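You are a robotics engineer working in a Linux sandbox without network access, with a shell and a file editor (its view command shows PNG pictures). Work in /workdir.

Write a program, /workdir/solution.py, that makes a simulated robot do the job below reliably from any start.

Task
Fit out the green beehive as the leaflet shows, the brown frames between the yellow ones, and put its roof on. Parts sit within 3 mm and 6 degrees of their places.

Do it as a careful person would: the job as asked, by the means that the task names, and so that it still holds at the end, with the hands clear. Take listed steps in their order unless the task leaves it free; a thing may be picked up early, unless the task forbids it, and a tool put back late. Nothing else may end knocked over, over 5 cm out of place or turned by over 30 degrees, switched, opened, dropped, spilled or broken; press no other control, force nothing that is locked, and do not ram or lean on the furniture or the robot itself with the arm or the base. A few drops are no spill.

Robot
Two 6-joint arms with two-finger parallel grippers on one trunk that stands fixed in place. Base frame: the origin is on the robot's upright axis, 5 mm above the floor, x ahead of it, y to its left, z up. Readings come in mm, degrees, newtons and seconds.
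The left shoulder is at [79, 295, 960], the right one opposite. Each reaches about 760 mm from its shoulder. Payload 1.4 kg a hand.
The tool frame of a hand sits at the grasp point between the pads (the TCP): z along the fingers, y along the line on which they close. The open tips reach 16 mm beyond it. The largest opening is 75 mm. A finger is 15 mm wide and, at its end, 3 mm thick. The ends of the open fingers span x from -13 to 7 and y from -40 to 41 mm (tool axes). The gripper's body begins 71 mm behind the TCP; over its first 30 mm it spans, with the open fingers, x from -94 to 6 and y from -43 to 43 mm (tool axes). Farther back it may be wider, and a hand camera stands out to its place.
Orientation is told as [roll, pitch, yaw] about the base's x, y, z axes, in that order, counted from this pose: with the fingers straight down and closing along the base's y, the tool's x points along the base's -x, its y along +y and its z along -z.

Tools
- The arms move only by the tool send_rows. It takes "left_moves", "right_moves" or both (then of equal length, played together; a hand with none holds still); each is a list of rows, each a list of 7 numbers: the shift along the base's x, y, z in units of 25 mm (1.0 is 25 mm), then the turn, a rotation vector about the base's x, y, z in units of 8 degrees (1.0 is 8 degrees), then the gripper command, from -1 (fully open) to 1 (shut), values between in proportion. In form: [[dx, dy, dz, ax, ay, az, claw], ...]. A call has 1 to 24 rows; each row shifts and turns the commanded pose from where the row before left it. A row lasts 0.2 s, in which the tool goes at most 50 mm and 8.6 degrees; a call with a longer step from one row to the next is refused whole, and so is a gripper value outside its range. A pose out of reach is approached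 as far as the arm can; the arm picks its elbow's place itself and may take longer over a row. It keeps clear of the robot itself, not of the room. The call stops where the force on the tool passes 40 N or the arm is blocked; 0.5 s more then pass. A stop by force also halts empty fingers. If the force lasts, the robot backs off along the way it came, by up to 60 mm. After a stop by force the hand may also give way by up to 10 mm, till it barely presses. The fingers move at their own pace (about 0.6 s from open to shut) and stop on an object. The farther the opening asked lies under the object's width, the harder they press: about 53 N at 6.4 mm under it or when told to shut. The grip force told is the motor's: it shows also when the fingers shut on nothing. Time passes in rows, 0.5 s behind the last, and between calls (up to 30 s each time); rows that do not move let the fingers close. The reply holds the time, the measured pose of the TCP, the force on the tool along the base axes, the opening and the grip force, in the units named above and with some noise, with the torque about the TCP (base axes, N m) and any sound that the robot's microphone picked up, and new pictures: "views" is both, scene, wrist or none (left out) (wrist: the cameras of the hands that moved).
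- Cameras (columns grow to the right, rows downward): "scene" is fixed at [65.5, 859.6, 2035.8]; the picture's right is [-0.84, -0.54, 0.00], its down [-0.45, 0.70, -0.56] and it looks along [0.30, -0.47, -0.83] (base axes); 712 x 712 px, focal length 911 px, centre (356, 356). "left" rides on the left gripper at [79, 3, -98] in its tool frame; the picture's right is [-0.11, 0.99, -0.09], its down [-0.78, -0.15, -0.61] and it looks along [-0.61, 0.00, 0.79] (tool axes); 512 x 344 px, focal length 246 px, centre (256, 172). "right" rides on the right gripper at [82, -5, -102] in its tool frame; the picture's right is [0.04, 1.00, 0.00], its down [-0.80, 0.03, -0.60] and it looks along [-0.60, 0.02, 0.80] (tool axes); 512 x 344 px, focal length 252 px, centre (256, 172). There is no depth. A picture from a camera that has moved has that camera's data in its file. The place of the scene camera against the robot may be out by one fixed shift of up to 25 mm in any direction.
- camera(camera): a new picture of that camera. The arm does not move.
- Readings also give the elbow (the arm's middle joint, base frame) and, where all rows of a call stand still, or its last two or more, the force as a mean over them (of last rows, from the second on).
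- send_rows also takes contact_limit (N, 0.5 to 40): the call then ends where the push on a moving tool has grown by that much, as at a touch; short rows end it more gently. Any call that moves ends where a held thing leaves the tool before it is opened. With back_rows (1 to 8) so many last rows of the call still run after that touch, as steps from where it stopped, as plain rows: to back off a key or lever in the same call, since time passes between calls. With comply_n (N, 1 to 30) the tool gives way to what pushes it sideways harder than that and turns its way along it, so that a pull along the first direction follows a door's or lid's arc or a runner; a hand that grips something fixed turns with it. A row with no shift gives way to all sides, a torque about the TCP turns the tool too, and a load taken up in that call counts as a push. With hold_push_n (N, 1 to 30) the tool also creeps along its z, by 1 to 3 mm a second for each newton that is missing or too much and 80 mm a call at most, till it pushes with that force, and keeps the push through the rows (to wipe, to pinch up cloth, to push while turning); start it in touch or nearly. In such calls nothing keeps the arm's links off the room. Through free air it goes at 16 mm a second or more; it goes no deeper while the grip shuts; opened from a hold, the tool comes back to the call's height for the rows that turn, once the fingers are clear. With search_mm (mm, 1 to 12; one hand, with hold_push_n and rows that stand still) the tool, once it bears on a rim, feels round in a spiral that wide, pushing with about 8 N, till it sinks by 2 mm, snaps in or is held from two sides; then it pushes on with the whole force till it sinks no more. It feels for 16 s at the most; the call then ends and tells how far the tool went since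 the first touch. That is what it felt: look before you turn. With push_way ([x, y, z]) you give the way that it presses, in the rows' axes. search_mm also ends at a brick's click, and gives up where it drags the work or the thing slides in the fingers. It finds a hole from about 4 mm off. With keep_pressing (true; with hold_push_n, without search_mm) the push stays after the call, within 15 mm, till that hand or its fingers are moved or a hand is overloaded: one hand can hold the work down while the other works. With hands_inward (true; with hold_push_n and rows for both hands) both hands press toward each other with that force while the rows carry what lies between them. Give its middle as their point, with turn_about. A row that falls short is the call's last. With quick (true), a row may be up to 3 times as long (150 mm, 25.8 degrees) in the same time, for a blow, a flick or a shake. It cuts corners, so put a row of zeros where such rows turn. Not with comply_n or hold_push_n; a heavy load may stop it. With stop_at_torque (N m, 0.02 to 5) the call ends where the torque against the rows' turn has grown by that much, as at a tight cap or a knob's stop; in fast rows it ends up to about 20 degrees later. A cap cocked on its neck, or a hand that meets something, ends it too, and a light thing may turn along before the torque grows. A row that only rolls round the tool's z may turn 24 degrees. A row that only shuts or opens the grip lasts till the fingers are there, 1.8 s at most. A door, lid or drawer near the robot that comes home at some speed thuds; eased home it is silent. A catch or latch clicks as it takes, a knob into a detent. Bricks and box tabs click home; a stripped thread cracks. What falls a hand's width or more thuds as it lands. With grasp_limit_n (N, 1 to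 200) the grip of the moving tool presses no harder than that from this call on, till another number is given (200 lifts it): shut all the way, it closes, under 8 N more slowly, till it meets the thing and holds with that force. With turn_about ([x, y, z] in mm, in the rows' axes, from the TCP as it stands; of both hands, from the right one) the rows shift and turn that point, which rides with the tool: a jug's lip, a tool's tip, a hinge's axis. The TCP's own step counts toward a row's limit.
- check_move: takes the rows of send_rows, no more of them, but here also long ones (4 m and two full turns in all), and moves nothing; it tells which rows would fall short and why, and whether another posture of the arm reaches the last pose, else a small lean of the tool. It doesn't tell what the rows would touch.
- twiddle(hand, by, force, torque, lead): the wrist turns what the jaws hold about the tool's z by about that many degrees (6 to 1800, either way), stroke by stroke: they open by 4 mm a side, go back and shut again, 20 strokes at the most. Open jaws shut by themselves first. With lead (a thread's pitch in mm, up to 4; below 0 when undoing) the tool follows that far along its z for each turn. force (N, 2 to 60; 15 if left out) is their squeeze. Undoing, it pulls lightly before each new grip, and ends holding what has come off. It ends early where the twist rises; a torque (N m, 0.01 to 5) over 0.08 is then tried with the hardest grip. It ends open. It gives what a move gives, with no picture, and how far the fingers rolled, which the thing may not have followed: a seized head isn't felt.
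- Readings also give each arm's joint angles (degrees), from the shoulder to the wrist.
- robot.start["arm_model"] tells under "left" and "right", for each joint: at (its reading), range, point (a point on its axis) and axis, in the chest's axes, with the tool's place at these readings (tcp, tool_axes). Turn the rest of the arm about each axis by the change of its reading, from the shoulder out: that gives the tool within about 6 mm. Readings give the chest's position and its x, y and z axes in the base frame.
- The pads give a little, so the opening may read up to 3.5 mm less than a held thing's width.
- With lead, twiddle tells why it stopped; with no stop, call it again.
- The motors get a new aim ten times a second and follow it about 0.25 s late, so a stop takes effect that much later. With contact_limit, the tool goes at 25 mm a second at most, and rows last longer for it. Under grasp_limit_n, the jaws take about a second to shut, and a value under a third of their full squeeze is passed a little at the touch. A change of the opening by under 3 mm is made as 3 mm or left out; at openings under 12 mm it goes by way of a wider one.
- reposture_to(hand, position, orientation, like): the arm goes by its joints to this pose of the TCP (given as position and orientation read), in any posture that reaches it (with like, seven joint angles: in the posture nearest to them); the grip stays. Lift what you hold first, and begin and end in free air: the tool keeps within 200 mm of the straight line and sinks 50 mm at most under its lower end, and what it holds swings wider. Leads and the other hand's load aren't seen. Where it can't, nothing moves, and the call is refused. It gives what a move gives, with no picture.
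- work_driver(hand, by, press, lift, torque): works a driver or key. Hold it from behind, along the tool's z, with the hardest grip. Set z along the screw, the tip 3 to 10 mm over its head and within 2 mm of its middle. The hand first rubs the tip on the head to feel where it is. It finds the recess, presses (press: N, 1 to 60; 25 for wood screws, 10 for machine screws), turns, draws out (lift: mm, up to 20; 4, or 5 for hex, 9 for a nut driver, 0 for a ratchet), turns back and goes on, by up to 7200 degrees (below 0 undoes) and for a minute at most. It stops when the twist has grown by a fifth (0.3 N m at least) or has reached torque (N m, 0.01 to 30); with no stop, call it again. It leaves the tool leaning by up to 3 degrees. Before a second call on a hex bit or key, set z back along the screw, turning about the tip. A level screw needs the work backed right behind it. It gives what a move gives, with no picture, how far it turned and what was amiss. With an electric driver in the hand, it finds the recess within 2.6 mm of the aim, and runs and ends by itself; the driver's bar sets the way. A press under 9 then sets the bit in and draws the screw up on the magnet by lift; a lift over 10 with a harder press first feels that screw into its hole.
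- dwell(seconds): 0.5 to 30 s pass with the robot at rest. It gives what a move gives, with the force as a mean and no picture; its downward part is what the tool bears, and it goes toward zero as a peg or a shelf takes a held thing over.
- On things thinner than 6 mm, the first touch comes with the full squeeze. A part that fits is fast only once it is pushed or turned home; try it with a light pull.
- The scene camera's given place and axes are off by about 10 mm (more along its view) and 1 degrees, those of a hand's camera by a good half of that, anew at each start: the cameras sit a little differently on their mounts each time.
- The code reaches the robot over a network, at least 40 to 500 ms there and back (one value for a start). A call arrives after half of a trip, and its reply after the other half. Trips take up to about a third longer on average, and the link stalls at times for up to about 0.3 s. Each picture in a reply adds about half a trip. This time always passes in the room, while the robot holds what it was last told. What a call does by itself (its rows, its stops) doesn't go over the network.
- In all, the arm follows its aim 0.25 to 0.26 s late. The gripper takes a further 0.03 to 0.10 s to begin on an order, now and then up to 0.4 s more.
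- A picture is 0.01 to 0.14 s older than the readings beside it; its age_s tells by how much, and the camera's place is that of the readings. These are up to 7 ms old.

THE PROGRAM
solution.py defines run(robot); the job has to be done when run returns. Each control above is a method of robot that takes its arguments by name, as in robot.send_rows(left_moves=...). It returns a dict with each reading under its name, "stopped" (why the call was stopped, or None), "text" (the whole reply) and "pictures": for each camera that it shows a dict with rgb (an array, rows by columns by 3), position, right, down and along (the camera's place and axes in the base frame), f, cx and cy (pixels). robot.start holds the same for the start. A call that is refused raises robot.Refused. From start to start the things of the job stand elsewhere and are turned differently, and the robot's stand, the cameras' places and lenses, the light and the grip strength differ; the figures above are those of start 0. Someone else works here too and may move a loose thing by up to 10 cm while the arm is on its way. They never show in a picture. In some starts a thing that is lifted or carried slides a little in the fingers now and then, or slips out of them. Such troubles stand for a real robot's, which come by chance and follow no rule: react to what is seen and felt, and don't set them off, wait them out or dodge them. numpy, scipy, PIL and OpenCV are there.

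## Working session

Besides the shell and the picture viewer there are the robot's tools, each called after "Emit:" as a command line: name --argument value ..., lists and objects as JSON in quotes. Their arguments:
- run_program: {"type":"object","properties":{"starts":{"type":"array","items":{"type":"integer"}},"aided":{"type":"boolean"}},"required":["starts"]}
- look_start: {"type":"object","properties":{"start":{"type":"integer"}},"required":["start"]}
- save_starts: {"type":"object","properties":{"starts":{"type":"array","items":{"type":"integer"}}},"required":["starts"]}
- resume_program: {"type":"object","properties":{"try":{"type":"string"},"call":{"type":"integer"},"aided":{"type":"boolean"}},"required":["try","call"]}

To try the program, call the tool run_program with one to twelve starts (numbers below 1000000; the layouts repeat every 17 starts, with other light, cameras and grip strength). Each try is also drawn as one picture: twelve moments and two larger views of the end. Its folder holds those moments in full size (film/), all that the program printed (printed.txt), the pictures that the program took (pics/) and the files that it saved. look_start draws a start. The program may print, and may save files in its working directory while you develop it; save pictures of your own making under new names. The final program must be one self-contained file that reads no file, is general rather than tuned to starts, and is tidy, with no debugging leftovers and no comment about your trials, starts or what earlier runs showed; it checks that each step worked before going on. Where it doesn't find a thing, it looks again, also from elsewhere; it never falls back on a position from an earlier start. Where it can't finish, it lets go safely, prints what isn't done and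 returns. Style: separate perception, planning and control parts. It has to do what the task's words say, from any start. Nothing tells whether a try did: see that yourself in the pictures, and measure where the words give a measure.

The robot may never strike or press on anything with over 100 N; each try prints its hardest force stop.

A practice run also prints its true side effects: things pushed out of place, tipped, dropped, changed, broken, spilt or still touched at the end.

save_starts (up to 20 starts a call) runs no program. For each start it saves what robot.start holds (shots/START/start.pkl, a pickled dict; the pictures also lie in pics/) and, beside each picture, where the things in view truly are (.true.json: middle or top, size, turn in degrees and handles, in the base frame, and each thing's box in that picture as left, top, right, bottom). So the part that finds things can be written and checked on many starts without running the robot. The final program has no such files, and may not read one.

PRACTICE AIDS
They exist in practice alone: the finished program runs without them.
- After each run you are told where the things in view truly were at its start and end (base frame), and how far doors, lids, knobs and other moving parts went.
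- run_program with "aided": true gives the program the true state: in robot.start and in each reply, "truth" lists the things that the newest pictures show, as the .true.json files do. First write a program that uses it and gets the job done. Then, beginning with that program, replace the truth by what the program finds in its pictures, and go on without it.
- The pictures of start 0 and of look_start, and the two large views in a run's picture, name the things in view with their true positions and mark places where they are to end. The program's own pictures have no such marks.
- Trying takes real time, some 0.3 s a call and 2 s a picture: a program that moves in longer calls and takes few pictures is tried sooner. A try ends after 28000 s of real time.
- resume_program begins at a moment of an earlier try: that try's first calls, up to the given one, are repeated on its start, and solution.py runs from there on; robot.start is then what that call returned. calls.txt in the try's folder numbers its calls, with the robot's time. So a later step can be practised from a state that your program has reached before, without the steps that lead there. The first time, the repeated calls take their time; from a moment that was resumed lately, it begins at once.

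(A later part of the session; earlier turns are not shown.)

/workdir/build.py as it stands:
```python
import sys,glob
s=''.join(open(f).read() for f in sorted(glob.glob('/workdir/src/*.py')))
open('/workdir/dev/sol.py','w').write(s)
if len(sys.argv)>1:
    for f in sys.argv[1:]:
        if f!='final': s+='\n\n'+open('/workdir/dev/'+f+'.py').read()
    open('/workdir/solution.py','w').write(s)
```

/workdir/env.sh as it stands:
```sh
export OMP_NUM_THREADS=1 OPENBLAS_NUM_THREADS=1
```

```bash
cd /workdir; . ./env.sh; cat tmp/sl.py; python tmp/sl.py 2>&1 | tail -40
```

```text
import sys; sys.path.insert(0,'/workdir/dev')
from st import *
for d in sorted(sum((glob.glob('/workdir/runs/'+a.replace('_','_start')) for a in sys.argv[1:]),[])):
    try: d,calls,notes,ev=load_run(d.split('/')[-1]); load_run.cache_clear()
    except Exception as e: continue
    for i,(n,kw,r) in enumerate(calls):
        if isinstance(r,dict) and r.get('stopped'):
            h=next((k.split('_')[0] for k in kw if 'moves' in k),'left'); p=next(calls[k][2] for k in range(i-1,0,-1) if isinstance(calls[k][2],dict) and 'left_position' in calls[k][2])
            mv=[l for l in open(d+'/trace.txt') if ' MOVE ' in l and int(l.split()[0])<i][-1].split("'")[1]
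            print(d[-11:],i,mv,r['stopped'][:70],len(kw.get(h+'_moves',[])),np.round(p[h+'_position']),np.round(r[h+'_position']),r[h+'_finger_gap'])
```

```bash
cd /workdir; . ./env.sh; python tmp/sl.py '014_*' '015_*' '018_*' '019_*' '020_*' 2>&1 | tail -40; ls runs | sed 's/_start.*//' | uniq -c | tr '\n' ' '
```

```text
018_start63 1429 feed bung stopped in row 7 (left hand): the held thing left the tool; the comman 14 [ 297. -105.  815.] [ 412. -121.  911.] 0.0
018_start63 1463 feed bung stopped in row 7 (left hand): the held thing left the tool; the comman 20 [344. -99. 806.] [ 431. -109.  909.] 0.0
019_start69 977 cell plug stopped in row 11 (left hand): the held thing left the tool; the comma 13 [ 421. -134.  811.] [ 375. -234. 1074.] 0.0
019_start70 717 crown board stopped in row 6 (right hand): the held thing left the tool; the comma 8 [ 293. -418.  768.] [ 293. -415.  805.] 0.0
019_start73 129 entrance slide stopped in row 11 (left hand): the held thing left the tool; the comma 19 [337. 113. 840.] [350.  11. 904.] 0.0
019_start73 886 crown board stopped in row 10 (right hand): the held thing left the tool; the comm 16 [ 556. -347.  942.] [ 670. -300.  974.] 0.0
019_start76 877 roof stopped in row 7 (left hand): the held thing left the tool; the comman 8 [607. 298. 808.] [623. 298. 875.] 0.0
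      1 002       1 003       3 004       3 005       1 007       1 008       1 009       9 010       2 011       8 012      12 013      12 014      10 015       1 016       1 017      12 018      12 019      12 020 
```

```bash
cd /workdir; . ./env.sh; python build.py log tr; cp -r src bak/src_v9; cat runs/020_start78/printed.txt; head -5 runs/020_start78/calls.txt; python -c "import ast;ast.parse(open('solution.py').read())"
```

```text
calls 1060 cpu 232 rss 824
1 5.1 s send_rows
2 8.0 s send_rows
3 9.7 s send_rows
4 9.9 s camera
5 13.2 s send_rows
```

Emit:
run_program --starts '[90,91,92,93,94,95,96,97,98,99,100,101]' --aided false

```text
start 90: the program ran to its end; ended at 2421 s after 1285 calls; force stops 0; side effects: hive bung on the floor; picture: runs/021_start90/film.png
truly, at the start (base frame, mm): hive box middle [564.0, -68.0, 805.0], turned -86.0 degrees; honey frame middle [496.0, -277.0, 806.0], turned 86.0 degrees; brood frame middle [498.0, -239.0, 806.0], turned 86.0 degrees; brood frame middle [490.0, -352.0, 806.0], turned 86.0 degrees; honey frame middle [487.0, -390.0, 806.0], turned 86.0 degrees; queen excluder middle [493.0, -315.0, 801.0], turned 86.0 degrees; syrup feeder middle [582.0, 127.0, 776.0], turned -83.0 degrees; cork float middle [454.0, 164.0, 772.0], turned -112.0 degrees; crown board middle [307.0, -350.0, 747.0], turned -111.0 degrees; cell plug middle [294.0, -134.0, 746.0], turned -97.0 degrees; feed bung middle [342.0, -175.0, 746.0], turned -116.0 degrees; hive roof middle [544.0, 320.0, 765.0], turned 3.0 degrees; entrance slide middle [339.0, 117.0, 770.0], turned 104.0 degrees; vent slide middle [355.0, 164.0, 770.0], turned 81.0 degrees; landing board middle [370.0, -16.0, 745.0], turned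 -65.0 degrees; slide holder middle [348.0, 146.0, 749.0], turned -99.0 degrees
truly, at the end (base frame, mm): hive box middle [568.0, -86.0, 805.0], turned -87.0 degrees; hive roof middle [583.0, -83.0, 895.0], turned -87.0 degrees; entrance slide middle [499.0, -39.0, 785.0], turned -87.0 degrees; vent slide middle [505.0, -144.0, 785.0], turned -87.0 degrees; landing board middle [486.0, -40.0, 753.0], turned -88.0 degrees; frame rest middle [496.0, -317.0, 792.0], turned -92.0 degrees; slide holder middle [351.0, 146.0, 749.0], turned -100.0 degrees
Setback: the roof is not where it was.
The feed bung cannot be made out in its place, nor elsewhere.
Setback: the cell plug does not sit right.
The feed bung cannot be made out in its place, nor elsewhere.
calls 1286 cpu 446 rss 1520

start 91: the program ran to its end; ended at 2759 s after 1339 calls; force stops 0; side effects: none; picture: runs/021_start91/film.png
truly, at the start (base frame, mm): hive box middle [520.0, 150.0, 800.0], turned -59.0 degrees; honey frame middle [669.0, -55.0, 801.0], turned 63.0 degrees; brood frame middle [619.0, -154.0, 801.0], turned -117.0 degrees; brood frame middle [636.0, -121.0, 801.0], turned 63.0 degrees; honey frame middle [686.0, -22.0, 801.0], turned -117.0 degrees; queen excluder middle [653.0, -88.0, 796.0], turned 63.0 degrees; syrup feeder middle [446.0, 363.0, 771.0], turned 79.0 degrees; cork float middle [603.0, 422.0, 767.0], turned 126.0 degrees; crown board middle [469.0, -202.0, 743.0], turned -77.0 degrees; cell plug middle [444.0, -39.0, 742.0], turned -95.0 degrees; feed bung middle [381.0, -13.0, 742.0], turned -130.0 degrees; hive roof middle [442.0, 544.0, 760.0], turned 36.0 degrees; entrance slide middle [341.0, 251.0, 765.0], turned 113.0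 degrees; vent slide middle [314.0, 296.0, 765.0], turned -68.0 degrees; landing board middle [348.0, 155.0, 741.0], turned -75.0 degrees; slide holder middle [329.0, 271.0, 744.0], turned -68.0 degrees
truly, at the end (base frame, mm): hive box middle [518.0, 150.0, 800.0], turned -59.0 degrees; hive roof middle [532.0, 159.0, 888.0], turned -59.0 degrees; entrance slide middle [437.0, 158.0, 781.0], turned -59.0 degrees; vent slide middle [490.0, 70.0, 781.0], turned -59.0 degrees; landing board middle [426.0, 151.0, 749.0], turned -59.0 degrees; slide holder middle [329.0, 271.0, 744.0], turned -66.0 degrees
The float cannot be made out in its place, nor elsewhere.
Setback: the float does not sit right.
Setback: the float does not sit right.
calls 1340 cpu 544 rss 772

start 92: the program ran to its end; ended at 1582 s after 980 calls; force stops 0; side effects: none; picture: runs/021_start92/film.png
truly, at the start (base frame, mm): hive box middle [540.0, -38.0, 819.0], turned -97.0 degrees; honey frame middle [525.0, -322.0, 820.0], turned 72.0 degrees; brood frame middle [513.0, -360.0, 820.0], turned 72.0 degrees; brood frame middle [489.0, -436.0, 820.0], turned 72.0 degrees; honey frame middle [476.0, -474.0, 820.0], turned 72.0 degrees; queen excluder middle [501.0, -398.0, 814.0], turned 72.0 degrees; syrup feeder middle [346.0, 140.0, 788.0], turned 176.0 degrees; cork float middle [617.0, 146.0, 783.0], turned 94.0 degrees; crown board middle [304.0, -356.0, 757.0], turned -98.0 degrees; cell plug middle [291.0, -95.0, 757.0], turned -117.0 degrees; feed bung middle [362.0, -182.0, 757.0], turned -62.0 degrees; hive roof middle [513.0, 320.0, 776.0], turned 3.0 degrees; entrance slide middle [423.0, 168.0, 781.0], turned -180.0 degrees; vent slide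 middle [488.0, 168.0, 781.0], turned -180.0 degrees; landing board middle [338.0, 6.0, 755.0], turned -104.0 degrees; frame rest middle [501.0, -398.0, 805.0], turned -108.0 degrees
truly, at the end (base frame, mm): hive box middle [538.0, -38.0, 819.0], turned -98.0 degrees; hive roof middle [555.0, -40.0, 914.0], turned -99.0 degrees; entrance slide middle [476.0, 24.0, 798.0], turned -98.0 degrees; vent slide middle [460.0, -85.0, 798.0], turned -98.0 degrees; landing board middle [462.0, 26.0, 763.0], turned -97.0 degrees; frame rest middle [501.0, -398.0, 805.0], turned -108.0 degrees
Setback: the vent slide does not go home.
calls 981 cpu 202 rss 581

start 93: the program ran to its end; ended at 2244 s after 1123 calls; force stops 0; side effects: none; picture: runs/021_start93/film.png
truly, at the start (base frame, mm): hive box middle [554.0, -62.0, 822.0], turned -106.0 degrees; honey frame middle [515.0, -339.0, 823.0], turned 90.0 degrees; brood frame middle [514.0, -461.0, 823.0], turned -90.0 degrees; brood frame middle [514.0, -421.0, 823.0], turned 90.0 degrees; honey frame middle [515.0, -298.0, 823.0], turned -90.0 degrees; queen excluder middle [515.0, -380.0, 817.0], turned 90.0 degrees; syrup feeder middle [609.0, 127.0, 790.0], turned -96.0 degrees; cork float middle [466.0, 176.0, 786.0], turned -104.0 degrees; crown board middle [334.0, -340.0, 759.0], turned -108.0 degrees; cell plug middle [405.0, -124.0, 758.0], turned -90.0 degrees; feed bung middle [304.0, -101.0, 758.0], turned -98.0 degrees; hive roof middle [609.0, 297.0, 778.0], turned -13.0 degrees; entrance slide middle [362.0, 118.0, 783.0], turned -94.0 degrees; vent slide middle [367.0, 180.0, 783.0], turned -94.0 degrees; landing board middle [386.0, -31.0, 757.0], turned -119.0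 degrees; slide holder middle [370.0, 149.0, 759.0], turned -94.0 degrees
truly, at the end (base frame, mm): hive box middle [555.0, -62.0, 822.0], turned -107.0 degrees; hive roof middle [572.0, -67.0, 919.0], turned -107.0 degrees; entrance slide middle [501.0, 11.0, 800.0], turned -107.0 degrees; vent slide middle [469.0, -97.0, 800.0], turned -107.0 degrees; landing board middle [487.0, 15.0, 765.0], turned -106.0 degrees; frame rest middle [515.0, -380.0, 808.0], turned -90.0 degrees; slide holder middle [368.0, 150.0, 759.0], turned -92.0 degrees
Setback: the honey frame does not go in.
calls 1124 cpu 274 rss 1640

start 94: the program ran to its end; ended at 1523 s after 954 calls; force stops 0; side effects: none; picture: runs/021_start94/film.png
truly, at the start (base frame, mm): hive box middle [550.0, -103.0, 824.0], turned -98.0 degrees; honey frame middle [498.0, -335.0, 826.0], turned 76.0 degrees; brood frame middle [508.0, -296.0, 826.0], turned 76.0 degrees; brood frame middle [469.0, -452.0, 826.0], turned 76.0 degrees; honey frame middle [479.0, -413.0, 826.0], turned 76.0 degrees; queen excluder middle [488.0, -374.0, 820.0], turned -105.0 degrees; syrup feeder middle [609.0, 170.0, 793.0], turned -102.0 degrees; cork float middle [329.0, 158.0, 789.0], turned 171.0 degrees; crown board middle [293.0, -385.0, 763.0], turned -101.0 degrees; cell plug middle [271.0, -201.0, 762.0], turned -110.0 degrees; feed bung middle [337.0, -74.0, 762.0], turned -128.0 degrees; hive roof middle [500.0, 346.0, 782.0], turned -22.0 degrees; entrance slide middle [470.0, 178.0, 787.0], turned -1.0 degrees; vent slide middle [414.0, 179.0, 787.0], turned -1.0 degrees; landing board middle [317.0, 31.0, 761.0], turned -136.0 degrees; frame rest middle [488.0, -374.0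, 811.0], turned -104.0 degrees
truly, at the end (base frame, mm): hive box middle [550.0, -103.0, 824.0], turned -98.0 degrees; hive roof middle [567.0, -106.0, 920.0], turned -98.0 degrees; entrance slide middle [487.0, -41.0, 804.0], turned -98.0 degrees; vent slide middle [472.0, -151.0, 804.0], turned -98.0 degrees; landing board middle [474.0, -39.0, 769.0], turned -98.0 degrees; frame rest middle [488.0, -374.0, 811.0], turned -104.0 degrees; slide holder middle [441.0, 189.0, 763.0], turned 2.0 degrees
calls 955 cpu 233 rss 408

start 95: the program ran to its end; ended at 1631 s after 949 calls; force stops 0; side effects: none; picture: runs/021_start95/film.png
truly, at the start (base frame, mm): hive box middle [526.0, -90.0, 810.0], turned -105.0 degrees; honey frame middle [502.0, -384.0, 811.0], turned 109.0 degrees; brood frame middle [541.0, -493.0, 811.0], turned 109.0 degrees; brood frame middle [528.0, -457.0, 811.0], turned 109.0 degrees; honey frame middle [489.0, -348.0, 811.0], turned 109.0 degrees; queen excluder middle [515.0, -420.0, 806.0], turned 109.0 degrees; syrup feeder middle [605.0, 106.0, 780.0], turned -98.0 degrees; cork float middle [451.0, 123.0, 776.0], turned -97.0 degrees; crown board middle [315.0, -383.0, 750.0], turned -91.0 degrees; cell plug middle [370.0, -234.0, 750.0], turned -63.0 degrees; feed bung middle [309.0, -139.0, 750.0], turned -92.0 degrees; hive roof middle [521.0, 297.0, 769.0], turned -30.0 degrees; entrance slide middle [348.0, 94.0, 773.0], turned -102.0 degrees; vent slide middle [360.0, 150.0, 773.0], turned -102.0 degrees; landing board middle [317.0, -2.0, 748.0], turned -106.0 degrees; slide holder middle [360.0, 120.0, 751.0], turned -102.0 degrees
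truly, at the end (base frame, mm): hive box middle [525.0, -89.0, 810.0], turned -106.0 degrees; hive roof middle [541.0, -93.0, 902.0], turned 74.0 degrees; entrance slide middle [473.0, -21.0, 790.0], turned -106.0 degrees; vent slide middle [444.0, -125.0, 790.0], turned -106.0 degrees; landing board middle [460.0, -18.0, 756.0], turned -105.0 degrees; frame rest middle [515.0, -420.0, 796.0], turned -71.0 degrees; slide holder middle [357.0, 123.0, 751.0], turned -99.0 degrees
Setback: the hive is not where it was.
calls 950 cpu 288 rss 856

start 96: the program ran to its end; ended at 1850 s after 965 calls; force stops 0; side effects: none; picture: runs/021_start96/film.png
truly, at the start (base frame, mm): hive box middle [570.0, -90.0, 816.0], turned -94.0 degrees; honey frame middle [530.0, -384.0, 818.0], turned -123.0 degrees; brood frame middle [552.0, -350.0, 818.0], turned 57.0 degrees; brood frame middle [486.0, -451.0, 818.0], turned 57.0 degrees; honey frame middle [464.0, -485.0, 818.0], turned 57.0 degrees; queen excluder middle [508.0, -418.0, 812.0], turned 57.0 degrees; syrup feeder middle [689.0, 107.0, 785.0], turned -111.0 degrees; cork float middle [367.0, 93.0, 781.0], turned -21.0 degrees; crown board middle [305.0, -343.0, 755.0], turned -106.0 degrees; cell plug middle [356.0, -154.0, 754.0], turned -99.0 degrees; feed bung middle [336.0, -74.0, 754.0], turned -97.0 degrees; hive roof middle [623.0, 298.0, 774.0], turned -27.0 degrees; entrance slide middle [452.0, 174.0, 778.0], turned 146.0 degrees; vent slide middle [500.0, 142.0, 778.0], turned 146.0 degrees; landing board middle [415.0, -5.0, 752.0], turned -98.0 degrees; frame rest middle [508.0, -418.0, 803.0], turned -123.0 degrees
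truly, at the end (base frame, mm): hive box middle [539.0, -104.0, 816.0], turned -94.0 degrees; hive roof middle [556.0, -107.0, 912.0], turned 86.0 degrees; vent slide middle [465.0, -158.0, 796.0], turned -94.0 degrees; landing board middle [457.0, -46.0, 761.0], turned -95.0 degrees; frame rest middle [508.0, -418.0, 803.0], turned -123.0 degrees
calls 966 cpu 218 rss 495

start 97: the program ran to its end; ended at 2703 s after 1292 calls; force stops 0; side effects: none; picture: runs/021_start97/film.png
truly, at the start (base frame, mm): hive box middle [522.0, 79.0, 816.0], turned -73.0 degrees; honey frame middle [593.0, -148.0, 817.0], turned 111.0 degrees; brood frame middle [607.0, -185.0, 817.0], turned 111.0 degrees; brood frame middle [650.0, -296.0, 817.0], turned -69.0 degrees; honey frame middle [635.0, -259.0, 817.0], turned -69.0 degrees; queen excluder middle [621.0, -222.0, 811.0], turned 111.0 degrees; syrup feeder middle [384.0, 273.0, 785.0], turned 72.0 degrees; cork float middle [535.0, 312.0, 781.0], turned 81.0 degrees; crown board middle [412.0, -230.0, 754.0], turned -77.0 degrees; cell plug middle [306.0, 15.0, 754.0], turned -87.0 degrees; feed bung middle [312.0, -90.0, 754.0], turned -116.0 degrees; hive roof middle [432.0, 514.0, 773.0], turned 17.0 degrees; entrance slide middle [284.0, 216.0, 778.0], turned -79.0 degrees; vent slide middle [273.0, 278.0, 778.0], turned -79.0 degrees; landing board middle [329.0, 104.0, 752.0], turned -85.0 degrees; slide holder middle [284.0, 248.0, 755.0], turned -79.0 degrees
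truly, at the end (base frame, mm): hive box middle [522.0, 79.0, 816.0], turned -74.0 degrees; hive roof middle [539.0, 84.0, 914.0], turned -73.0 degrees; entrance slide middle [440.0, 109.0, 795.0], turned -74.0 degrees; vent slide middle [471.0, 4.0, 795.0], turned -74.0 degrees; landing board middle [427.0, 105.0, 761.0], turned -74.0 degrees; slide holder middle [283.0, 248.0, 755.0], turned -77.0 degrees
Setback: the left arm was stopped: stopped in row 16 (left hand): the held thing left the tool; the commanded pose is now the measured one.
Setback: the cell plug is not where it was.
Setback: the roof does not go home.
Setback: the roof does not go home.
calls 1293 cpu 397 rss 1299

start 98: the program ran to its end; ended at 1504 s after 957 calls; force stops 0; side effects: none; picture: runs/021_start98/film.png
truly, at the start (base frame, mm): hive box middle [470.0, 195.0, 805.0], turned -70.0 degrees; honey frame middle [601.0, -32.0, 807.0], turned 134.0 degrees; brood frame middle [575.0, -6.0, 807.0], turned 134.0 degrees; brood frame middle [652.0, -86.0, 807.0], turned 134.0 degrees; honey frame middle [677.0, -113.0, 807.0], turned 134.0 degrees; queen excluder middle [626.0, -59.0, 801.0], turned 134.0 degrees; syrup feeder middle [247.0, 282.0, 776.0], turned 15.0 degrees; cork float middle [350.0, 340.0, 773.0], turned -80.0 degrees; crown board middle [436.0, -172.0, 748.0], turned -65.0 degrees; cell plug middle [294.0, 18.0, 748.0], turned -68.0 degrees; feed bung middle [407.0, -17.0, 748.0], turned -95.0 degrees; hive roof middle [318.0, 467.0, 766.0], turned 15.0 degrees; entrance slide middle [448.0, 374.0, 771.0], turned -166.0 degrees; vent slide middle [506.0, 388.0, 771.0], turned -166.0 degrees; landing board middle [324.0, 97.0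, 746.0], turned -91.0 degrees; slide holder middle [478.0, 376.0, 750.0], turned -166.0 degrees
truly, at the end (base frame, mm): hive box middle [473.0, 195.0, 805.0], turned -70.0 degrees; hive roof middle [487.0, 199.0, 893.0], turned -70.0 degrees; entrance slide middle [395.0, 219.0, 786.0], turned -70.0 degrees; vent slide middle [429.0, 123.0, 786.0], turned -70.0 degrees; landing board middle [383.0, 214.0, 754.0], turned -71.0 degrees; slide holder middle [480.0, 375.0, 750.0], turned -164.0 degrees
Setback: the left arm was stopped: stopped in row 7 (left hand): the held thing left the tool; the commanded pose is now the measured one.
calls 958 cpu 241 rss 694

start 99: the program ran to its end; ended at 2078 s after 1122 calls; force stops 0; side effects: none; picture: runs/021_start99/film.png
truly, at the start (base frame, mm): hive box middle [539.0, -72.0, 812.0], turned -85.0 degrees; honey frame middle [499.0, -342.0, 814.0], turned 79.0 degrees; brood frame middle [492.0, -379.0, 814.0], turned 79.0 degrees; brood frame middle [471.0, -489.0, 814.0], turned -101.0 degrees; honey frame middle [478.0, -452.0, 814.0], turned -101.0 degrees; queen excluder middle [485.0, -415.0, 808.0], turned 79.0 degrees; syrup feeder middle [617.0, 106.0, 783.0], turned -87.0 degrees; cork float middle [501.0, 201.0, 779.0], turned -122.0 degrees; crown board middle [294.0, -402.0, 755.0], turned -100.0 degrees; cell plug middle [280.0, -176.0, 754.0], turned -85.0 degrees; feed bung middle [327.0, -124.0, 754.0], turned -118.0 degrees; hive roof middle [634.0, 286.0, 772.0], turned -28.0 degrees; entrance slide middle [368.0, 93.0, 777.0], turned -102.0 degrees; vent slide middle [381.0, 154.0, 777.0], turned -102.0 degrees; landing board middle [337.0, -37.0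, 753.0], turned -100.0 degrees; frame rest middle [485.0, -415.0, 799.0], turned -101.0 degrees
truly, at the end (base frame, mm): hive box middle [539.0, -70.0, 812.0], turned -85.0 degrees; hive roof middle [555.0, -69.0, 901.0], turned -85.0 degrees; entrance slide middle [469.0, -27.0, 793.0], turned -85.0 degrees; vent slide middle [478.0, -130.0, 793.0], turned -85.0 degrees; landing board middle [456.0, -28.0, 761.0], turned -86.0 degrees; frame rest middle [485.0, -415.0, 799.0], turned -101.0 degrees
Setback: the left arm was stopped: stopped in row 8 (left hand): the held thing left the tool; the commanded pose is now the measured one.
Setback: the roof does not go in.
calls 1123 cpu 272 rss 865

start 100: the program ran to its end; ended at 2843 s after 1541 calls; force stops 0; side effects: none; picture: runs/021_start100/film.png
truly, at the start (base frame, mm): hive box middle [521.0, -52.0, 797.0], turned -143.0 degrees; honey frame middle [472.0, -329.0, 798.0], turned 80.0 degrees; brood frame middle [454.0, -434.0, 798.0], turned 80.0 degrees; brood frame middle [478.0, -294.0, 798.0], turned 80.0 degrees; honey frame middle [460.0, -399.0, 798.0], turned 80.0 degrees; queen excluder middle [466.0, -364.0, 793.0], turned 80.0 degrees; syrup feeder middle [694.0, 21.0, 769.0], turned -141.0 degrees; cork float middle [593.0, 129.0, 766.0], turned -105.0 degrees; crown board middle [269.0, -345.0, 742.0], turned -152.0 degrees; cell plug middle [304.0, -177.0, 742.0], turned -106.0 degrees; feed bung middle [335.0, -70.0, 742.0], turned -133.0 degrees; hive roof middle [719.0, 221.0, 759.0], turned -34.0 degrees; entrance slide middle [477.0, 186.0, 764.0], turned -125.0 degrees; vent slide middle [442.0, 135.0, 764.0], turned -125.0 degrees;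 landing board middle [378.0, 20.0, 741.0], turned -124.0 degrees; frame rest middle [466.0, -364.0, 785.0], turned -100.0 degrees
truly, at the end (base frame, mm): hive box middle [543.0, -62.0, 797.0], turned -142.0 degrees; hive roof middle [552.0, -75.0, 881.0], turned -142.0 degrees; entrance slide middle [541.0, 15.0, 778.0], turned -142.0 degrees; vent slide middle [464.0, -45.0, 778.0], turned -142.0 degrees; landing board middle [534.0, 25.0, 748.0], turned -142.0 degrees; frame rest middle [502.0, -309.0, 785.0], turned -134.0 degrees
Setback: the landing board does not go home.
Setback: the brood frame hangs askew.
Setback: the brood frame is not where it was.
Setback: the honey frame is not where it was.
Setback: the rack has been moved.
Setback: the left arm was stopped: stopped in row 6 (left hand): the held thing left the tool; the commanded pose is now the measured one.
Setback: the right arm was stopped: stopped in row 7 (right hand): the held thing left the tool; the commanded pose is now the measured one.
calls 1542 cpu 547 rss 736

start 101: the program ran to its end; ended at 1554 s after 1007 calls; force stops 0; side effects: none; picture: runs/021_start101/film.png
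truly, at the start (base frame, mm): hive box middle [523.0, 147.0, 817.0], turned -63.0 degrees; honey frame middle [696.0, -106.0, 818.0], turned 83.0 degrees; brood frame middle [708.0, 0.0, 818.0], turned 83.0 degrees; brood frame middle [704.0, -35.0, 818.0], turned 83.0 degrees; honey frame middle [692.0, -141.0, 818.0], turned 83.0 degrees; queen excluder middle [700.0, -70.0, 813.0], turned 83.0 degrees; syrup feeder middle [529.0, 362.0, 789.0], turned -87.0 degrees; cork float middle [370.0, 393.0, 785.0], turned -89.0 degrees; crown board middle [488.0, -131.0, 762.0], turned -65.0 degrees; cell plug middle [369.0, 50.0, 762.0], turned -85.0 degrees; feed bung middle [389.0, -2.0, 762.0], turned -32.0 degrees; hive roof middle [413.0, 567.0, 779.0], turned 18.0 degrees; entrance slide middle [318.0, 237.0, 784.0], turned -84.0 degrees; vent slide middle [312.0, 295.0, 784.0], turned -84.0 degrees; landing board middle [365.0, 127.0, 760.0], turned -64.0 degrees; slide holder middle [320.0, 266.0, 763.0], turned -84.0 degrees
truly, at the end (base frame, mm): hive box middle [522.0, 146.0, 817.0], turned -64.0 degrees; hive roof middle [535.0, 152.0, 902.0], turned -64.0 degrees; entrance slide middle [445.0, 160.0, 798.0], turned -64.0 degrees; vent slide middle [488.0, 72.0, 798.0], turned -64.0 degrees; landing board middle [434.0, 155.0, 768.0], turned -64.0 degrees; slide holder middle [320.0, 268.0, 763.0], turned -82.0 degrees
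Setback: the feeder is not where it was.
calls 1008 cpu 226 rss 415
```

```bash
cd /workdir; . ./env.sh; python tmp/sl.py '021_*'; grep -n "MOVE\|SETBACK\|SEATED\|sought\|HEARD" runs/021_start90/trace.txt | sed 's/  */ /g; s/ cpu.*//' | cut -c1-170 | tail -32
```

```text
21_start100 1387 roof stopped in row 6 (left hand): the held thing left the tool; the comman 6 [ 353. -250.  909.] [ 292. -262.  842.] 0.0
21_start100 1444 roof stopped in row 7 (right hand): the held thing left the tool; the comma 8 [ 294. -258.  787.] [ 305. -257.  832.] 0.0
021_start97 909 cell plug stopped in row 16 (left hand): the held thing left the tool; the comma 18 [299.   9. 810.] [357.  70. 945.] 0.0
021_start98 260 feeder stopped in row 7 (left hand): the held thing left the tool; the comman 8 [270. 289. 816.] [271. 289. 854.] 0.0
021_start99 899 roof stopped in row 8 (left hand): the held thing left the tool; the comman 9 [619. 292. 792.] [639. 295. 868.] 0.0
164:720 MOVE ('crown board', 'r-8 w15 [0.0 0.0 19.3]', 10.2, 'table')
167:747 MOVE ('crown board', 'r36 w43 [0.0 0.0 19.3]', 1.4, 'seat')
181:814 SEATED crown board [0.0 -0.9 0.2 0.2 0.1 0.2] hive:85/146,84/156
182:814 MOVE ('feed bung', 'r36 w39 [0.0 0.0 20.7]', 2.8, 'seat')
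190:856 SEATED feed bung [0.1 -0.3 0.1 -0.1 -0.6 0.0] hive:85/164,85/244 crown:72/111,69/136
191:856 MOVE ('cell plug', 'r40 w30 [0.0 0.0 20.7]', 3.1, 'seat')
199:896 SEATED cell plug [0.1 0.1 0.0 0.8 0.0 -0.0] hive:87/142,85/170 crown:81/112,82/33
200:906 MOVE ('roof', 'l60 w16 [29.6 0.0 51.8]', 8.2, 'seat')
204:933 SETBACK the roof is not where it was
205:934 HEARD/STOPPED thud None
206:935 HEARD/STOPPED thud, thud None
208:948 sought entrance slide 0.82/52 True [493. -27. 51.]
209:948 SEATED entrance slide [0.2 -0.1 -0.1 0.2 -0.0 0.3] hive:82/240,83/235,85/252 cell :31/29,43/7,44/26
211:956 sought feed bung 0.20/112 False [ 614. -147. 144.]
213:966 sought feed bung 0.19/111 False [ 615. -147. 144.]
214:1010 SEATED feed bung [-1.6 -1.3 0.2 0.1 0.1 0.0] hive:81/172,85/182,85/125,67/8,-,78/59 crown:84/88,76/16,80/32,-,-,68/21 feed :10/52,23/30,28/28,-,-,- cell :35/18,4
216:1017 sought cell plug 0.53/94 False [575. -17. 145.]
218:1028 sought cell plug 0.53/94 True [575. -21. 153.]
219:1028 SEATED cell plug [0.6 -7.1 8.0 -84.8 -48.6 -45.1] hive:86/138,88/128,82/228,68/11,69/12,- crown:76/74,83/98,80/49,-,-,- roof:-,-,-,34/135,43/131,41/140
220:1028 SETBACK the cell plug does not sit right
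221:1028 MOVE ('roof', 'l58 w19 [25.9 0.4 48.6]', 10.8, 'table')
223:1050 sought crown board 0.85/244 True [579. -69. 146.]
224:1050 MOVE ('cell plug', 'l-32 w30 [-0.0 0.0 20.7]', 13.8, 'table')
227:1084 MOVE ('cell plug', 'r40 w30 [0.0 0.0 20.7]', 3.1, 'seat')
235:1133 SEATED cell plug [0.3 -0.2 0.1 -0.6 0.1 0.0] hive:88/180,84/152 crown:75/123,76/26 feed :-,31/24
237:1149 sought feed bung 0.22/99 False [ 615. -147. 144.]
239:1161 sought feed bung 0.24/193 False [ 615. -147. 145.]
240:1211 SEATED feed bung [-1.2 -1.9 0.4 -0.1 -0.1 -0.0] hive:87/140,85/176,84/178,86/129,82/254,84/188 crown:81/38,71/32,84/39,81/66,78/43,65/66 feed :18/43,21/31,26/25,
241:1211 MOVE ('roof', 'l60 w16 [14.8 0.0 51.9]', 8.4, 'seat')
254:1268 SEATED roof [0.5 -0.6 -0.1 -0.0 -0.1 0.0] hive:-,82/82
256:1284 sought entrance slide 0.83/46 True [501. -41. 51.]
257:1284 SEATED entrance slide [0.1 0.0 -0.0 0.2 0.0 -0.1] hive:79/119,69/12,79/190
```

View /workdir/runs/021_start90/film.png

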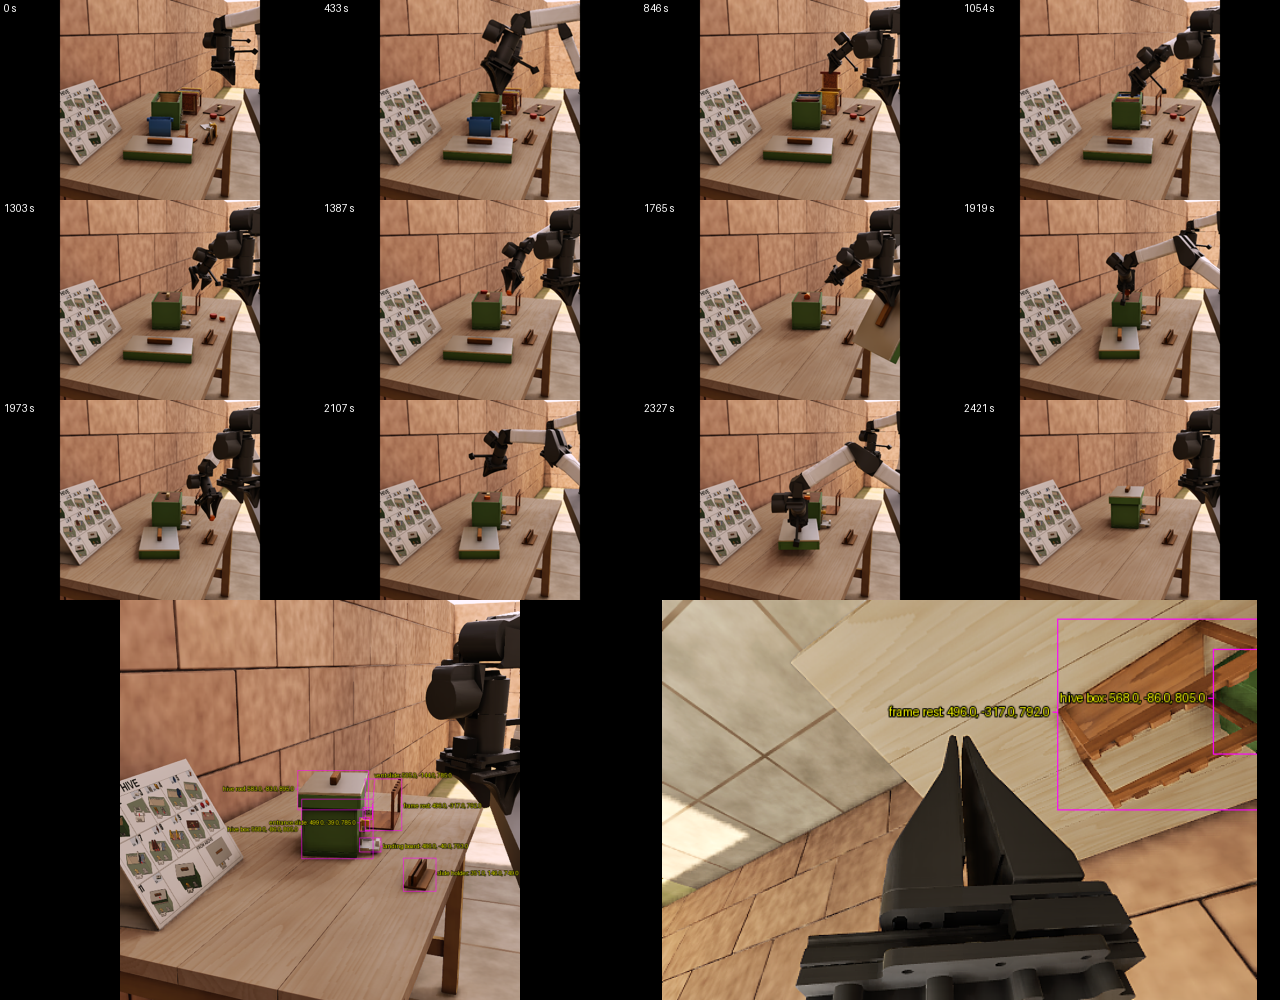

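```bash
cd /workdir; . ./env.sh; tmp/t 021_90 896 950 200; cat tmp/jc.py; python tmp/jc.py 021_90 915 936; cat dev/st.py | head -60
```

```text
896 examine 0.78/73 0.79/73
896 SEATED cell plug [0.1 0.1 0.0 0.8 0.0 -0.0] hive:87/142,85/170 crown:81/112,82/33
906 MOVE ('roof', 'l60 w16 [29.6 0.0 51.8]', 8.2, 'seat')
919 before grasp [0.6 -0.3 0.4 0.7 0.2 0.0] gap 37.7 roof:80/160
922 lifted [-1.4 0.3 -2.1 -0.4 -2.4 -0.3] gap 17.7 roof:71/266
929 lookout [ 33. 3. 114. 18. -15. -54.]
933 SETBACK the roof is not where it was
934 HEARD/STOPPED thud None
935 HEARD/STOPPED thud, thud None
948 examine 0.80/52 0.82/52
948 sought entrance slide 0.82/52 True [493. -27. 51.]
948 SEATED entrance slide [0.2 -0.1 -0.1 0.2 -0.0 0.3] hive:82/240,83/235,85/252 cell :31/29,43/7,44/26
import sys; sys.path.insert(0,'/workdir/dev')
from st import *
run=sys.argv[1].replace('_','_start'); d,calls,notes,ev=load_run(run); a,b=map(int,sys.argv[2:4])
cmd={h:read_tool(calls[0][2],h) for h in SIDES}; q={h:read_joints(calls[0][2],h) for h in SIDES}
for i,(n,kw,r) in enumerate(calls):
    if n=='reposture_to' and isinstance(r,dict): cmd[kw['hand']]=read_tool({kw['hand']+'_position':kw['position'],kw['hand']+'_orientation':kw['orientation']},kw['hand'])
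    if n=='send_rows':
        h=[k for k in kw if 'moves' in k][0].split('_')[0]
        for row in np.array(kw[h+'_moves']): cmd[h]=placed(cmd[h][:3,3]+25*row[:3],Rotation.from_rotvec(row[3:6]*8*DEG).as_matrix()@cmd[h][:3,:3])
        q1=read_joints(r,h)
        if a<=i<=b: print(i,h[0],len(kw[h+'_moves']),'dq',(q1-q[h])/DEG,'q-c',(q1-solve_joints(cmd[h]))/DEG,r[h+'_force'],r[h+'_finger_gap']); last=q1
        q[h]=q1
print((last/DEG).round())
915 l 6 dq [-0.15  6.43 -0.41 -5.5  -0.05 -0.03] q-c [ 0.82 -0.91  0.48  1.39 -0.92  0.01] [-1.5, 0.3, 0.0] 37.7
917 l 6 dq [-0.57  5.9  -1.01 -4.79  0.64  0.03] q-c [ 0.33 -0.91  0.4   1.56 -0.36 -0.41] [-1.4, 0.2, 0.6] 37.7
919 l 2 dq [-0.05 -0.06  0.03 -0.82  0.56  0.29] q-c [ 0.19 -0.35 -0.05  1.14 -0.32 -0.12] [-1.4, 1.5, 1.1] 37.7
920 l 5 dq [ 0.02 -0.03  0.01 -0.   -0.09 -0.1 ] q-c [ 0.22 -0.44  0.01  0.62 -0.21 -0.01] [-0.1, -0.3, -0.4] 17.7
921 l 8 dq [ 0.05 -9.49 -0.54  9.3  -0.06 -0.03] q-c [ 0.24  1.9   1.18  4.2  -0.3   0.05] [-0.8, 1.1, -5.3] 17.7
924 l 13 dq [-11.4    3.32 -57.16  43.43 -17.41 -17.37] q-c [0.43 0.21 1.86 4.06 0.81 0.45] [-3.1, 0.5, -5.7] 17.7
925 l 12 dq [ -8.6   20.22 -36.52  32.68 -18.71 -17.21] q-c [0.44 0.53 1.25 3.35 1.52 0.69] [-4.1, 0.9, -3.8] 17.7
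928 l 8 dq [ -5.17  14.68 -18.5   21.6  -14.49 -11.71] q-c [ 0.32 -0.83  3.35  0.97  2.63  0.22] [-2.3, 0.3, -3.7] 17.7
930 r 5 dq [ 0.07  0.02 -0.01 -0.03  0.09  0.01] q-c [ 0.39  0.35  0.39 -0.5   0.15 -0.31] [-0.5, 0.3, -0.6] 3.1
931 r 24 dq [ 78.75   2.6   13.8  -59.58 -15.51 -53.39] q-c [-0.59 -0.23 -0.22  0.11  0.97  0.75] [0.6, -1.0, 0.7] 3.1
934 l 17 dq [ 25.65 -35.89  38.71  14.62  26.39  23.01] q-c [ 0.08  1.92  0.1   1.1   0.79 -0.76] [3.3, 0.7, -1.8] 17.7
935 l 16 dq [ 43.83 -24.97  33.99  11.77  21.62  20.79] q-c [ 0.14  1.56 -0.57 -1.08 -0.36 -0.76] [1.6, 0.4, -1.7] 17.7
936 r 19 dq [  1.42  20.52 -29.4   25.5    0.47  85.62] q-c [-0.57 -0.28  0.8  -1.    0.1  -0.11] [-1.9, -1.8, -1.7] 3.1
[ 35.  23.  85.  44. -15.  32.]
import sys,zlib,functools; sys.path.insert(0,'/workdir/dev')
from rp import *
@functools.cache
def load_run(run):
    d=glob.glob(f'/workdir/runs/{run}')[0]; L=pickle.load(open(d+'/log.pkl','rb')); notes={}
    files={c:sorted(glob.glob(f'{d}/pics/*_{c}.png'),key=lambda f:int(f.split('/')[-1].split('_')[0])) for c in('left','right','scene')}
    for _,_,r in L['calls']:
        if isinstance(r,dict):
            for c,p in r['pictures'].items(): p['file']=files[c].pop(0) if files[c] else None
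    with open(d+'/notes.pkl','rb') as f:
        while True:
            try: n=pickle.load(f)
            except EOFError: break
            notes[n[0]]=n
    return d,L['calls'],notes,L['events']
def world_from(st):
    W=World(); n=len(st['mean']); W.belief.mean=st['mean'].copy(); c=np.zeros((n,n)); c[np.triu_indices(n)]=st['cov']; W.belief.cov=c+c.T-np.diag(np.diag(c))
    for t,(name,p,a,m) in zip(W.things,st['things']): t.name,t.anchor,t.misses=name,a,m; t.parent=None if p is None else W.arms[p] if isinstance(p,str) else W.things[p]
    W.table=st['table']; W.scene_camera.anchor=st['scene']; W.scene_camera.parent=W.base
    for h,(j,g,p,m,*x) in st['arms'].items(): W.arms[h].posture=Posture(j,g,p,*x); W.arms[h].camera_mount=m
    return W
def picture_at(W,run,i):
    d,calls,notes,_=load_run(run); c,p=next(iter(with_rgb(d,i,calls[i][2])['pictures'].items()))
    E=Eyes.__new__(Eyes); E.world=W; E.palettes={}
    return E.develop({**p,'camera':c,'postures':{h:a.posture for h,a in W.arms.items()}})
def state(run,i,after=True):
    d,calls,notes,_=load_run(run); i=max(k for k in notes if k<=i); _,cam,st,mean,*x=notes[i]
    W=world_from(pickle.loads(zlib.decompress(st)))
    for h,q in (x[0].items() if x else ()): W.arms[h].posture=Posture(**q)
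    pic=picture_at(W,run,i)
    if x: pic.surface_mean=x[1]
    if after: W.belief.mean=mean.copy()
    return W,pic,calls[i][2].get('truth')
def pictures_of(W,run,idx):
    d,calls,notes,_=load_run(run); out=[]; E=Eyes.__new__(Eyes); E.world=W; E.palettes={}
    for i in idx:
        if calls[i][0]!='camera': continue
        r=next(calls[k][2] for k in range(i,-1,-1) if isinstance(calls[k][2],dict) and 'left_position' in calls[k][2]); c,p=next(iter(with_rgb(d,i,calls[i][2])['pictures'].items()))
        out.append(E.develop({**p,'camera':c,'postures':{h:Posture(read_joints(r,h),r[h+'_finger_gap']) for h in SIDES}})); out[-1].call=i
        pal=next((n[5] for n in notes.values() if n[1]==c and len(n)>5),None)
        if pal is not None: out[-1].surface_mean[2:]=pal[2:]
    return out
if __name__=='__main__':
    sc=float(sys.argv[1]); ims=[]
    for a in sys.argv[2:]:
        run,i=a.split(':'); W,pic,_=state(run.replace('_','_start'),int(i)); ims.append(overlay(W,pic,sc,mask=False))
    tile(ims,max(1,min(len(ims),int(1600/512/sc))),labels=sys.argv[2:])
```

```bash
cd /workdir; . ./env.sh; python dev/st.py 1 021_90:922 021_90:926 021_90:929 021_90:932 021_90:933; tmp/t 021_90 932 935 300; cat tmp/sh.py; python tmp/sh.py 021_90 920 936 roof hive 'crown board' 'feed bung'
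```

```text
933 SETBACK the roof is not where it was
934 HEARD/STOPPED thud None
935 HEARD/STOPPED thud, thud None
# supports of named things in logged pictures: run a b names
import sys; sys.path.insert(0,'/workdir/dev')
from st import *
run=sys.argv[1].replace('_','_start'); notes=load_run(run)[2]
for i in range(int(sys.argv[2]),int(sys.argv[3])+1):
    if i in notes:
        W,p,_=state(run,i); f=Tracker(W).absorb(p)
        print(i,notes[i][1],*[f'{t.name[:7]}:{s.share:.2f}/{s.expected:.0f}' for t,s in f.items() if len(sys.argv)<5 or any(k in t.name for k in sys.argv[4:])])
922 left hive:0.76/30 roof:0.79/145
926 left roof:0.83/136
929 left roof:0.81/131
932 left roof:0.80/135
933 right hive:0.77/181 crown b:0.43/38 roof:0.16/331
```

View /workdir/tmp/a.png

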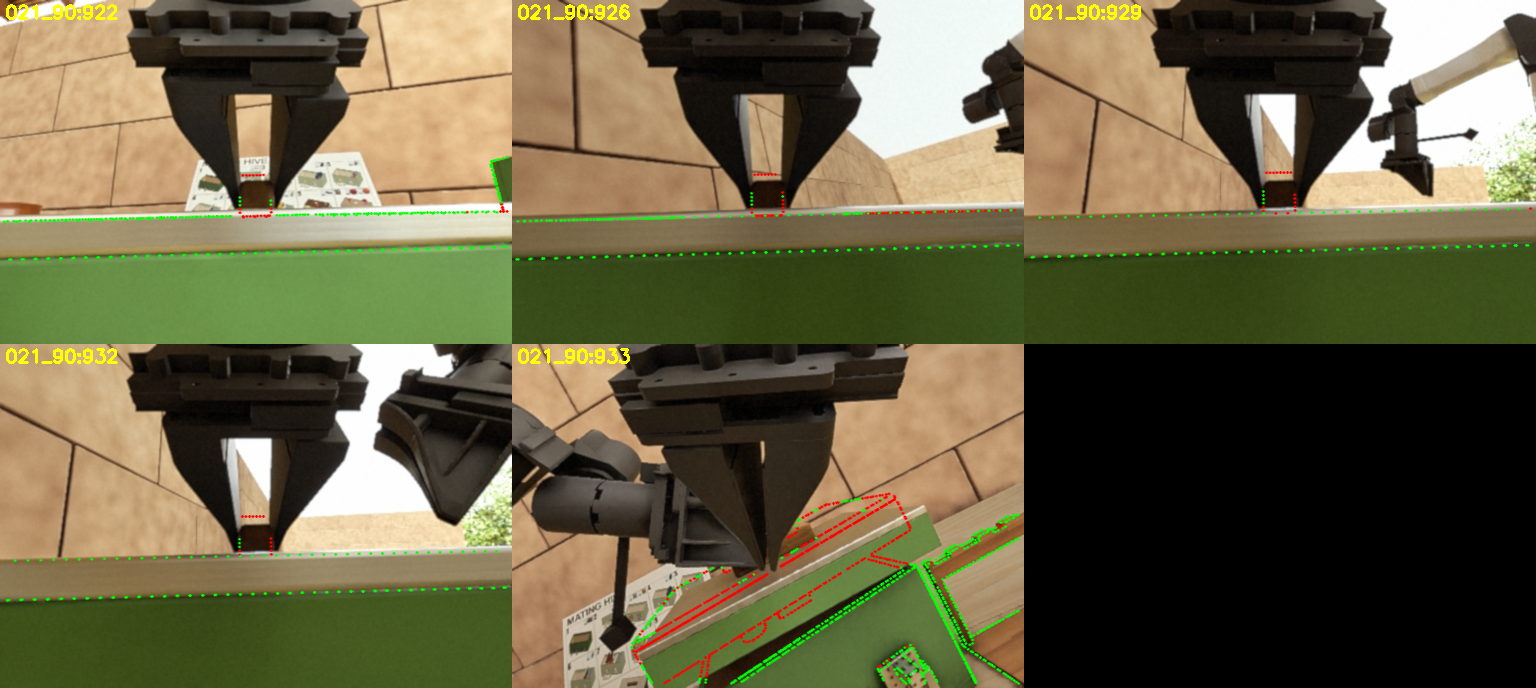

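```bash
cd /workdir; for f in runs/0{18,19,20,21}_*/trace.txt; do awk -v f=${f:5:12} '/MOVE/{m=($0~/roof/)?$0:""} /lifted/&&m{split(m,a,"\x27"); sub(/.*lifted/,""); print f,a[4],$0}' $f; done | sed 's/  */ /g; s/start//; s/ gap.*roof//; s/ w1[0-9]//; s/ 0.0 [0-9.]*\]/]/' | awk '{print $1,$2,$3,$8,$9}' | sort -t[ -k2 -n | column -c 200
```

```text
bash: column: command not found
```

```bash
cd /workdir; grep -n "^class \|^def " src/d_vision.py; sed -n '/^class Eyes/,$p' src/d_vision.py
```

```text
15:def look_of(colours):
19:class Picture:
102:def find_palette(world, pictures):
124:def cast_rays(eye, rays, scene):
144:class Outline:
174:def side_evidence(picture, sides, before, after):
180:def rough_scores(outline, pixels, width):
188:class Matches:
225:def find_camera_mount(shots, told):
264:class Support:
287:def total(supports):
291:def support_for(things, findings):
296:class Tracker:
389:def around(point, reach):
393:class Finder:
562:class FallenFinder(Finder):
584:class Inventory:
678:class Eyes:
class Eyes:
    """Takes pictures and keeps the belief up to date with them."""

    def __init__(self, robot, world):
        self.robot, self.world, self.tracker = robot, world, Tracker(world)
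        told = world.base.pose @ read_camera(robot.start['pictures']['scene'])
        world.scene_camera.put(told, (14, 14, 18, 0.8, 0.8, 0.8), world.base)
        self.palettes, self.unseen = {}, set()

    def learn_colours(self, pictures):
        for carrier in {picture.carrier for picture in pictures}:
            taken = [picture for picture in pictures if picture.carrier is carrier]
            self.palettes[carrier] = find_palette(self.world, taken)
            for picture in taken:
                picture.surface_mean[2:] = self.palettes[carrier][2:]

    def shoot(self, camera):
        postures = {hand: arm.posture for hand, arm in self.world.arms.items()}
        return {**self.robot.camera(camera=camera)['pictures'][camera], 'camera': camera, 'postures': postures}

    def develop(self, shot):
        arm = self.world.arms.get(shot['camera'])
        carrier, mount = (arm, arm.camera_mount) if arm else (self.world.scene_camera, np.eye(4))
        picture = Picture(shot, carrier, mount, shot['postures'], self.palettes.get(carrier, SURFACE_MEAN))
        with self.world.at(picture.postures):
            picture.mark_robot(self.world)
            picture.learn_table_colour(self.world)
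        return picture

    def picture(self, camera):
        return self.develop(self.shoot(camera))

    def look(self, arms, needed=()):
        """Takes in pictures from the arms' cameras. The needed things are sought harder than the others."""
        pictures = [self.picture(arm.hand) for arm in arms]
        findings, strays = self._follow(pictures, needed), []
        for thing in self.world.known():
            support = support_for([thing], findings)
            if any(support_for([thing], [each]).under(POOR) for each in findings):
                thing.misses += 1
            elif support.share > 0.55:
                thing.misses = 0
            if thing.parent is None and thing.misses < 4 and support.under(0.58 if thing in needed else 0.4):
                strays.append(thing)
        if strays:
            self._find_shifted(strays, pictures + [self.picture('scene')])

    def check_table(self):
        """Lets the scene camera tell what has been moved. It is too far off to refine the rest."""
        picture, start = self.picture('scene'), self.world.save()
        supports = self.tracker.absorb(picture)
        self.world.restore(start)
        unseen = {thing for thing, support in supports.items() if thing.parent is None and support.under(0.35)}
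        self._find_shifted(unseen - self.unseen, [picture])
        self.unseen = unseen

    def examine(self, thing, pictures, seat=None):
        """Returns the thing's Support. It counts as in the seat unless the pictures clearly say otherwise."""
        world, start = self.world, self.world.save()
        support = support_for([thing], self._follow(pictures, thing.stack))
        if seat:
            elsewhere = world.save()
            world.restore(start)
            thing.put(seat.pose_for(thing, world), np.zeros(6), world[seat.host])
            thing.stir(1)
            seated = support_for([thing], self._follow(pictures, thing.stack[1:]))
            trace('examine', f'{support.share:.2f}/{support.expected:.0f} {seated.share:.2f}/{seated.expected:.0f}')
            if not support.beats(seated):
                return seated
            world.restore(elsewhere)
        return support

    def search(self, thing, pictures, reach):
        """Whether the pictures, and one from the scene camera, show the thing in a new place."""
        pictures = pictures + [self.picture('scene')]
        return thing.parent is None and Finder(self.tracker, thing, pictures, GOOD).find_shifted() \
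            or self.search_round(thing, pictures, thing.middle, reach)

    def search_round(self, thing, pictures, spot, reach):
        return FallenFinder(self.tracker, thing, pictures, GOOD).find_lying(around(spot, reach))

    def doubtful(self, things, pictures):
        """Those of the things that fit the pictures badly, or hardly show in them though nothing covers them."""
        findings = self._follow(pictures, ())
        supports = {thing: support_for([thing], findings) for thing in things}
        return [thing for thing, support in supports.items()
                if support.under(FAIR) or support.expected < 25 and not self.world.is_covered(thing)]

    def _follow(self, pictures, needed):
        """What the tracker finds in each picture. Needed things that fit badly may have slid, seldom by much."""
        world, start = self.world, self.world.save()
        findings, best = [self.tracker.absorb(picture) for picture in pictures], world.save()
        for amount, share, margin in ((3, FAIR + 0.03, 0.08), (10, POOR + 0.05, 0.15)):
            slid = [thing for thing in needed if any(support_for([thing], [each]).under(share) for each in findings)]
            if slid:
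                world.restore(start)
                for thing in slid:
                    thing.stir(amount)
                trial = [self.tracker.absorb(picture) for picture in pictures]
                if support_for(slid, trial).beats(support_for(slid, findings), margin):
                    findings, best = trial, world.save()
        world.restore(best)
        return findings

    def _find_shifted(self, things, pictures):
        for thing in things:
            was = thing.middle
            found = Finder(self.tracker, thing, pictures).find_shifted()
            trace('shifted?', thing.name, len(pictures), found, (thing.middle - was).round())
```

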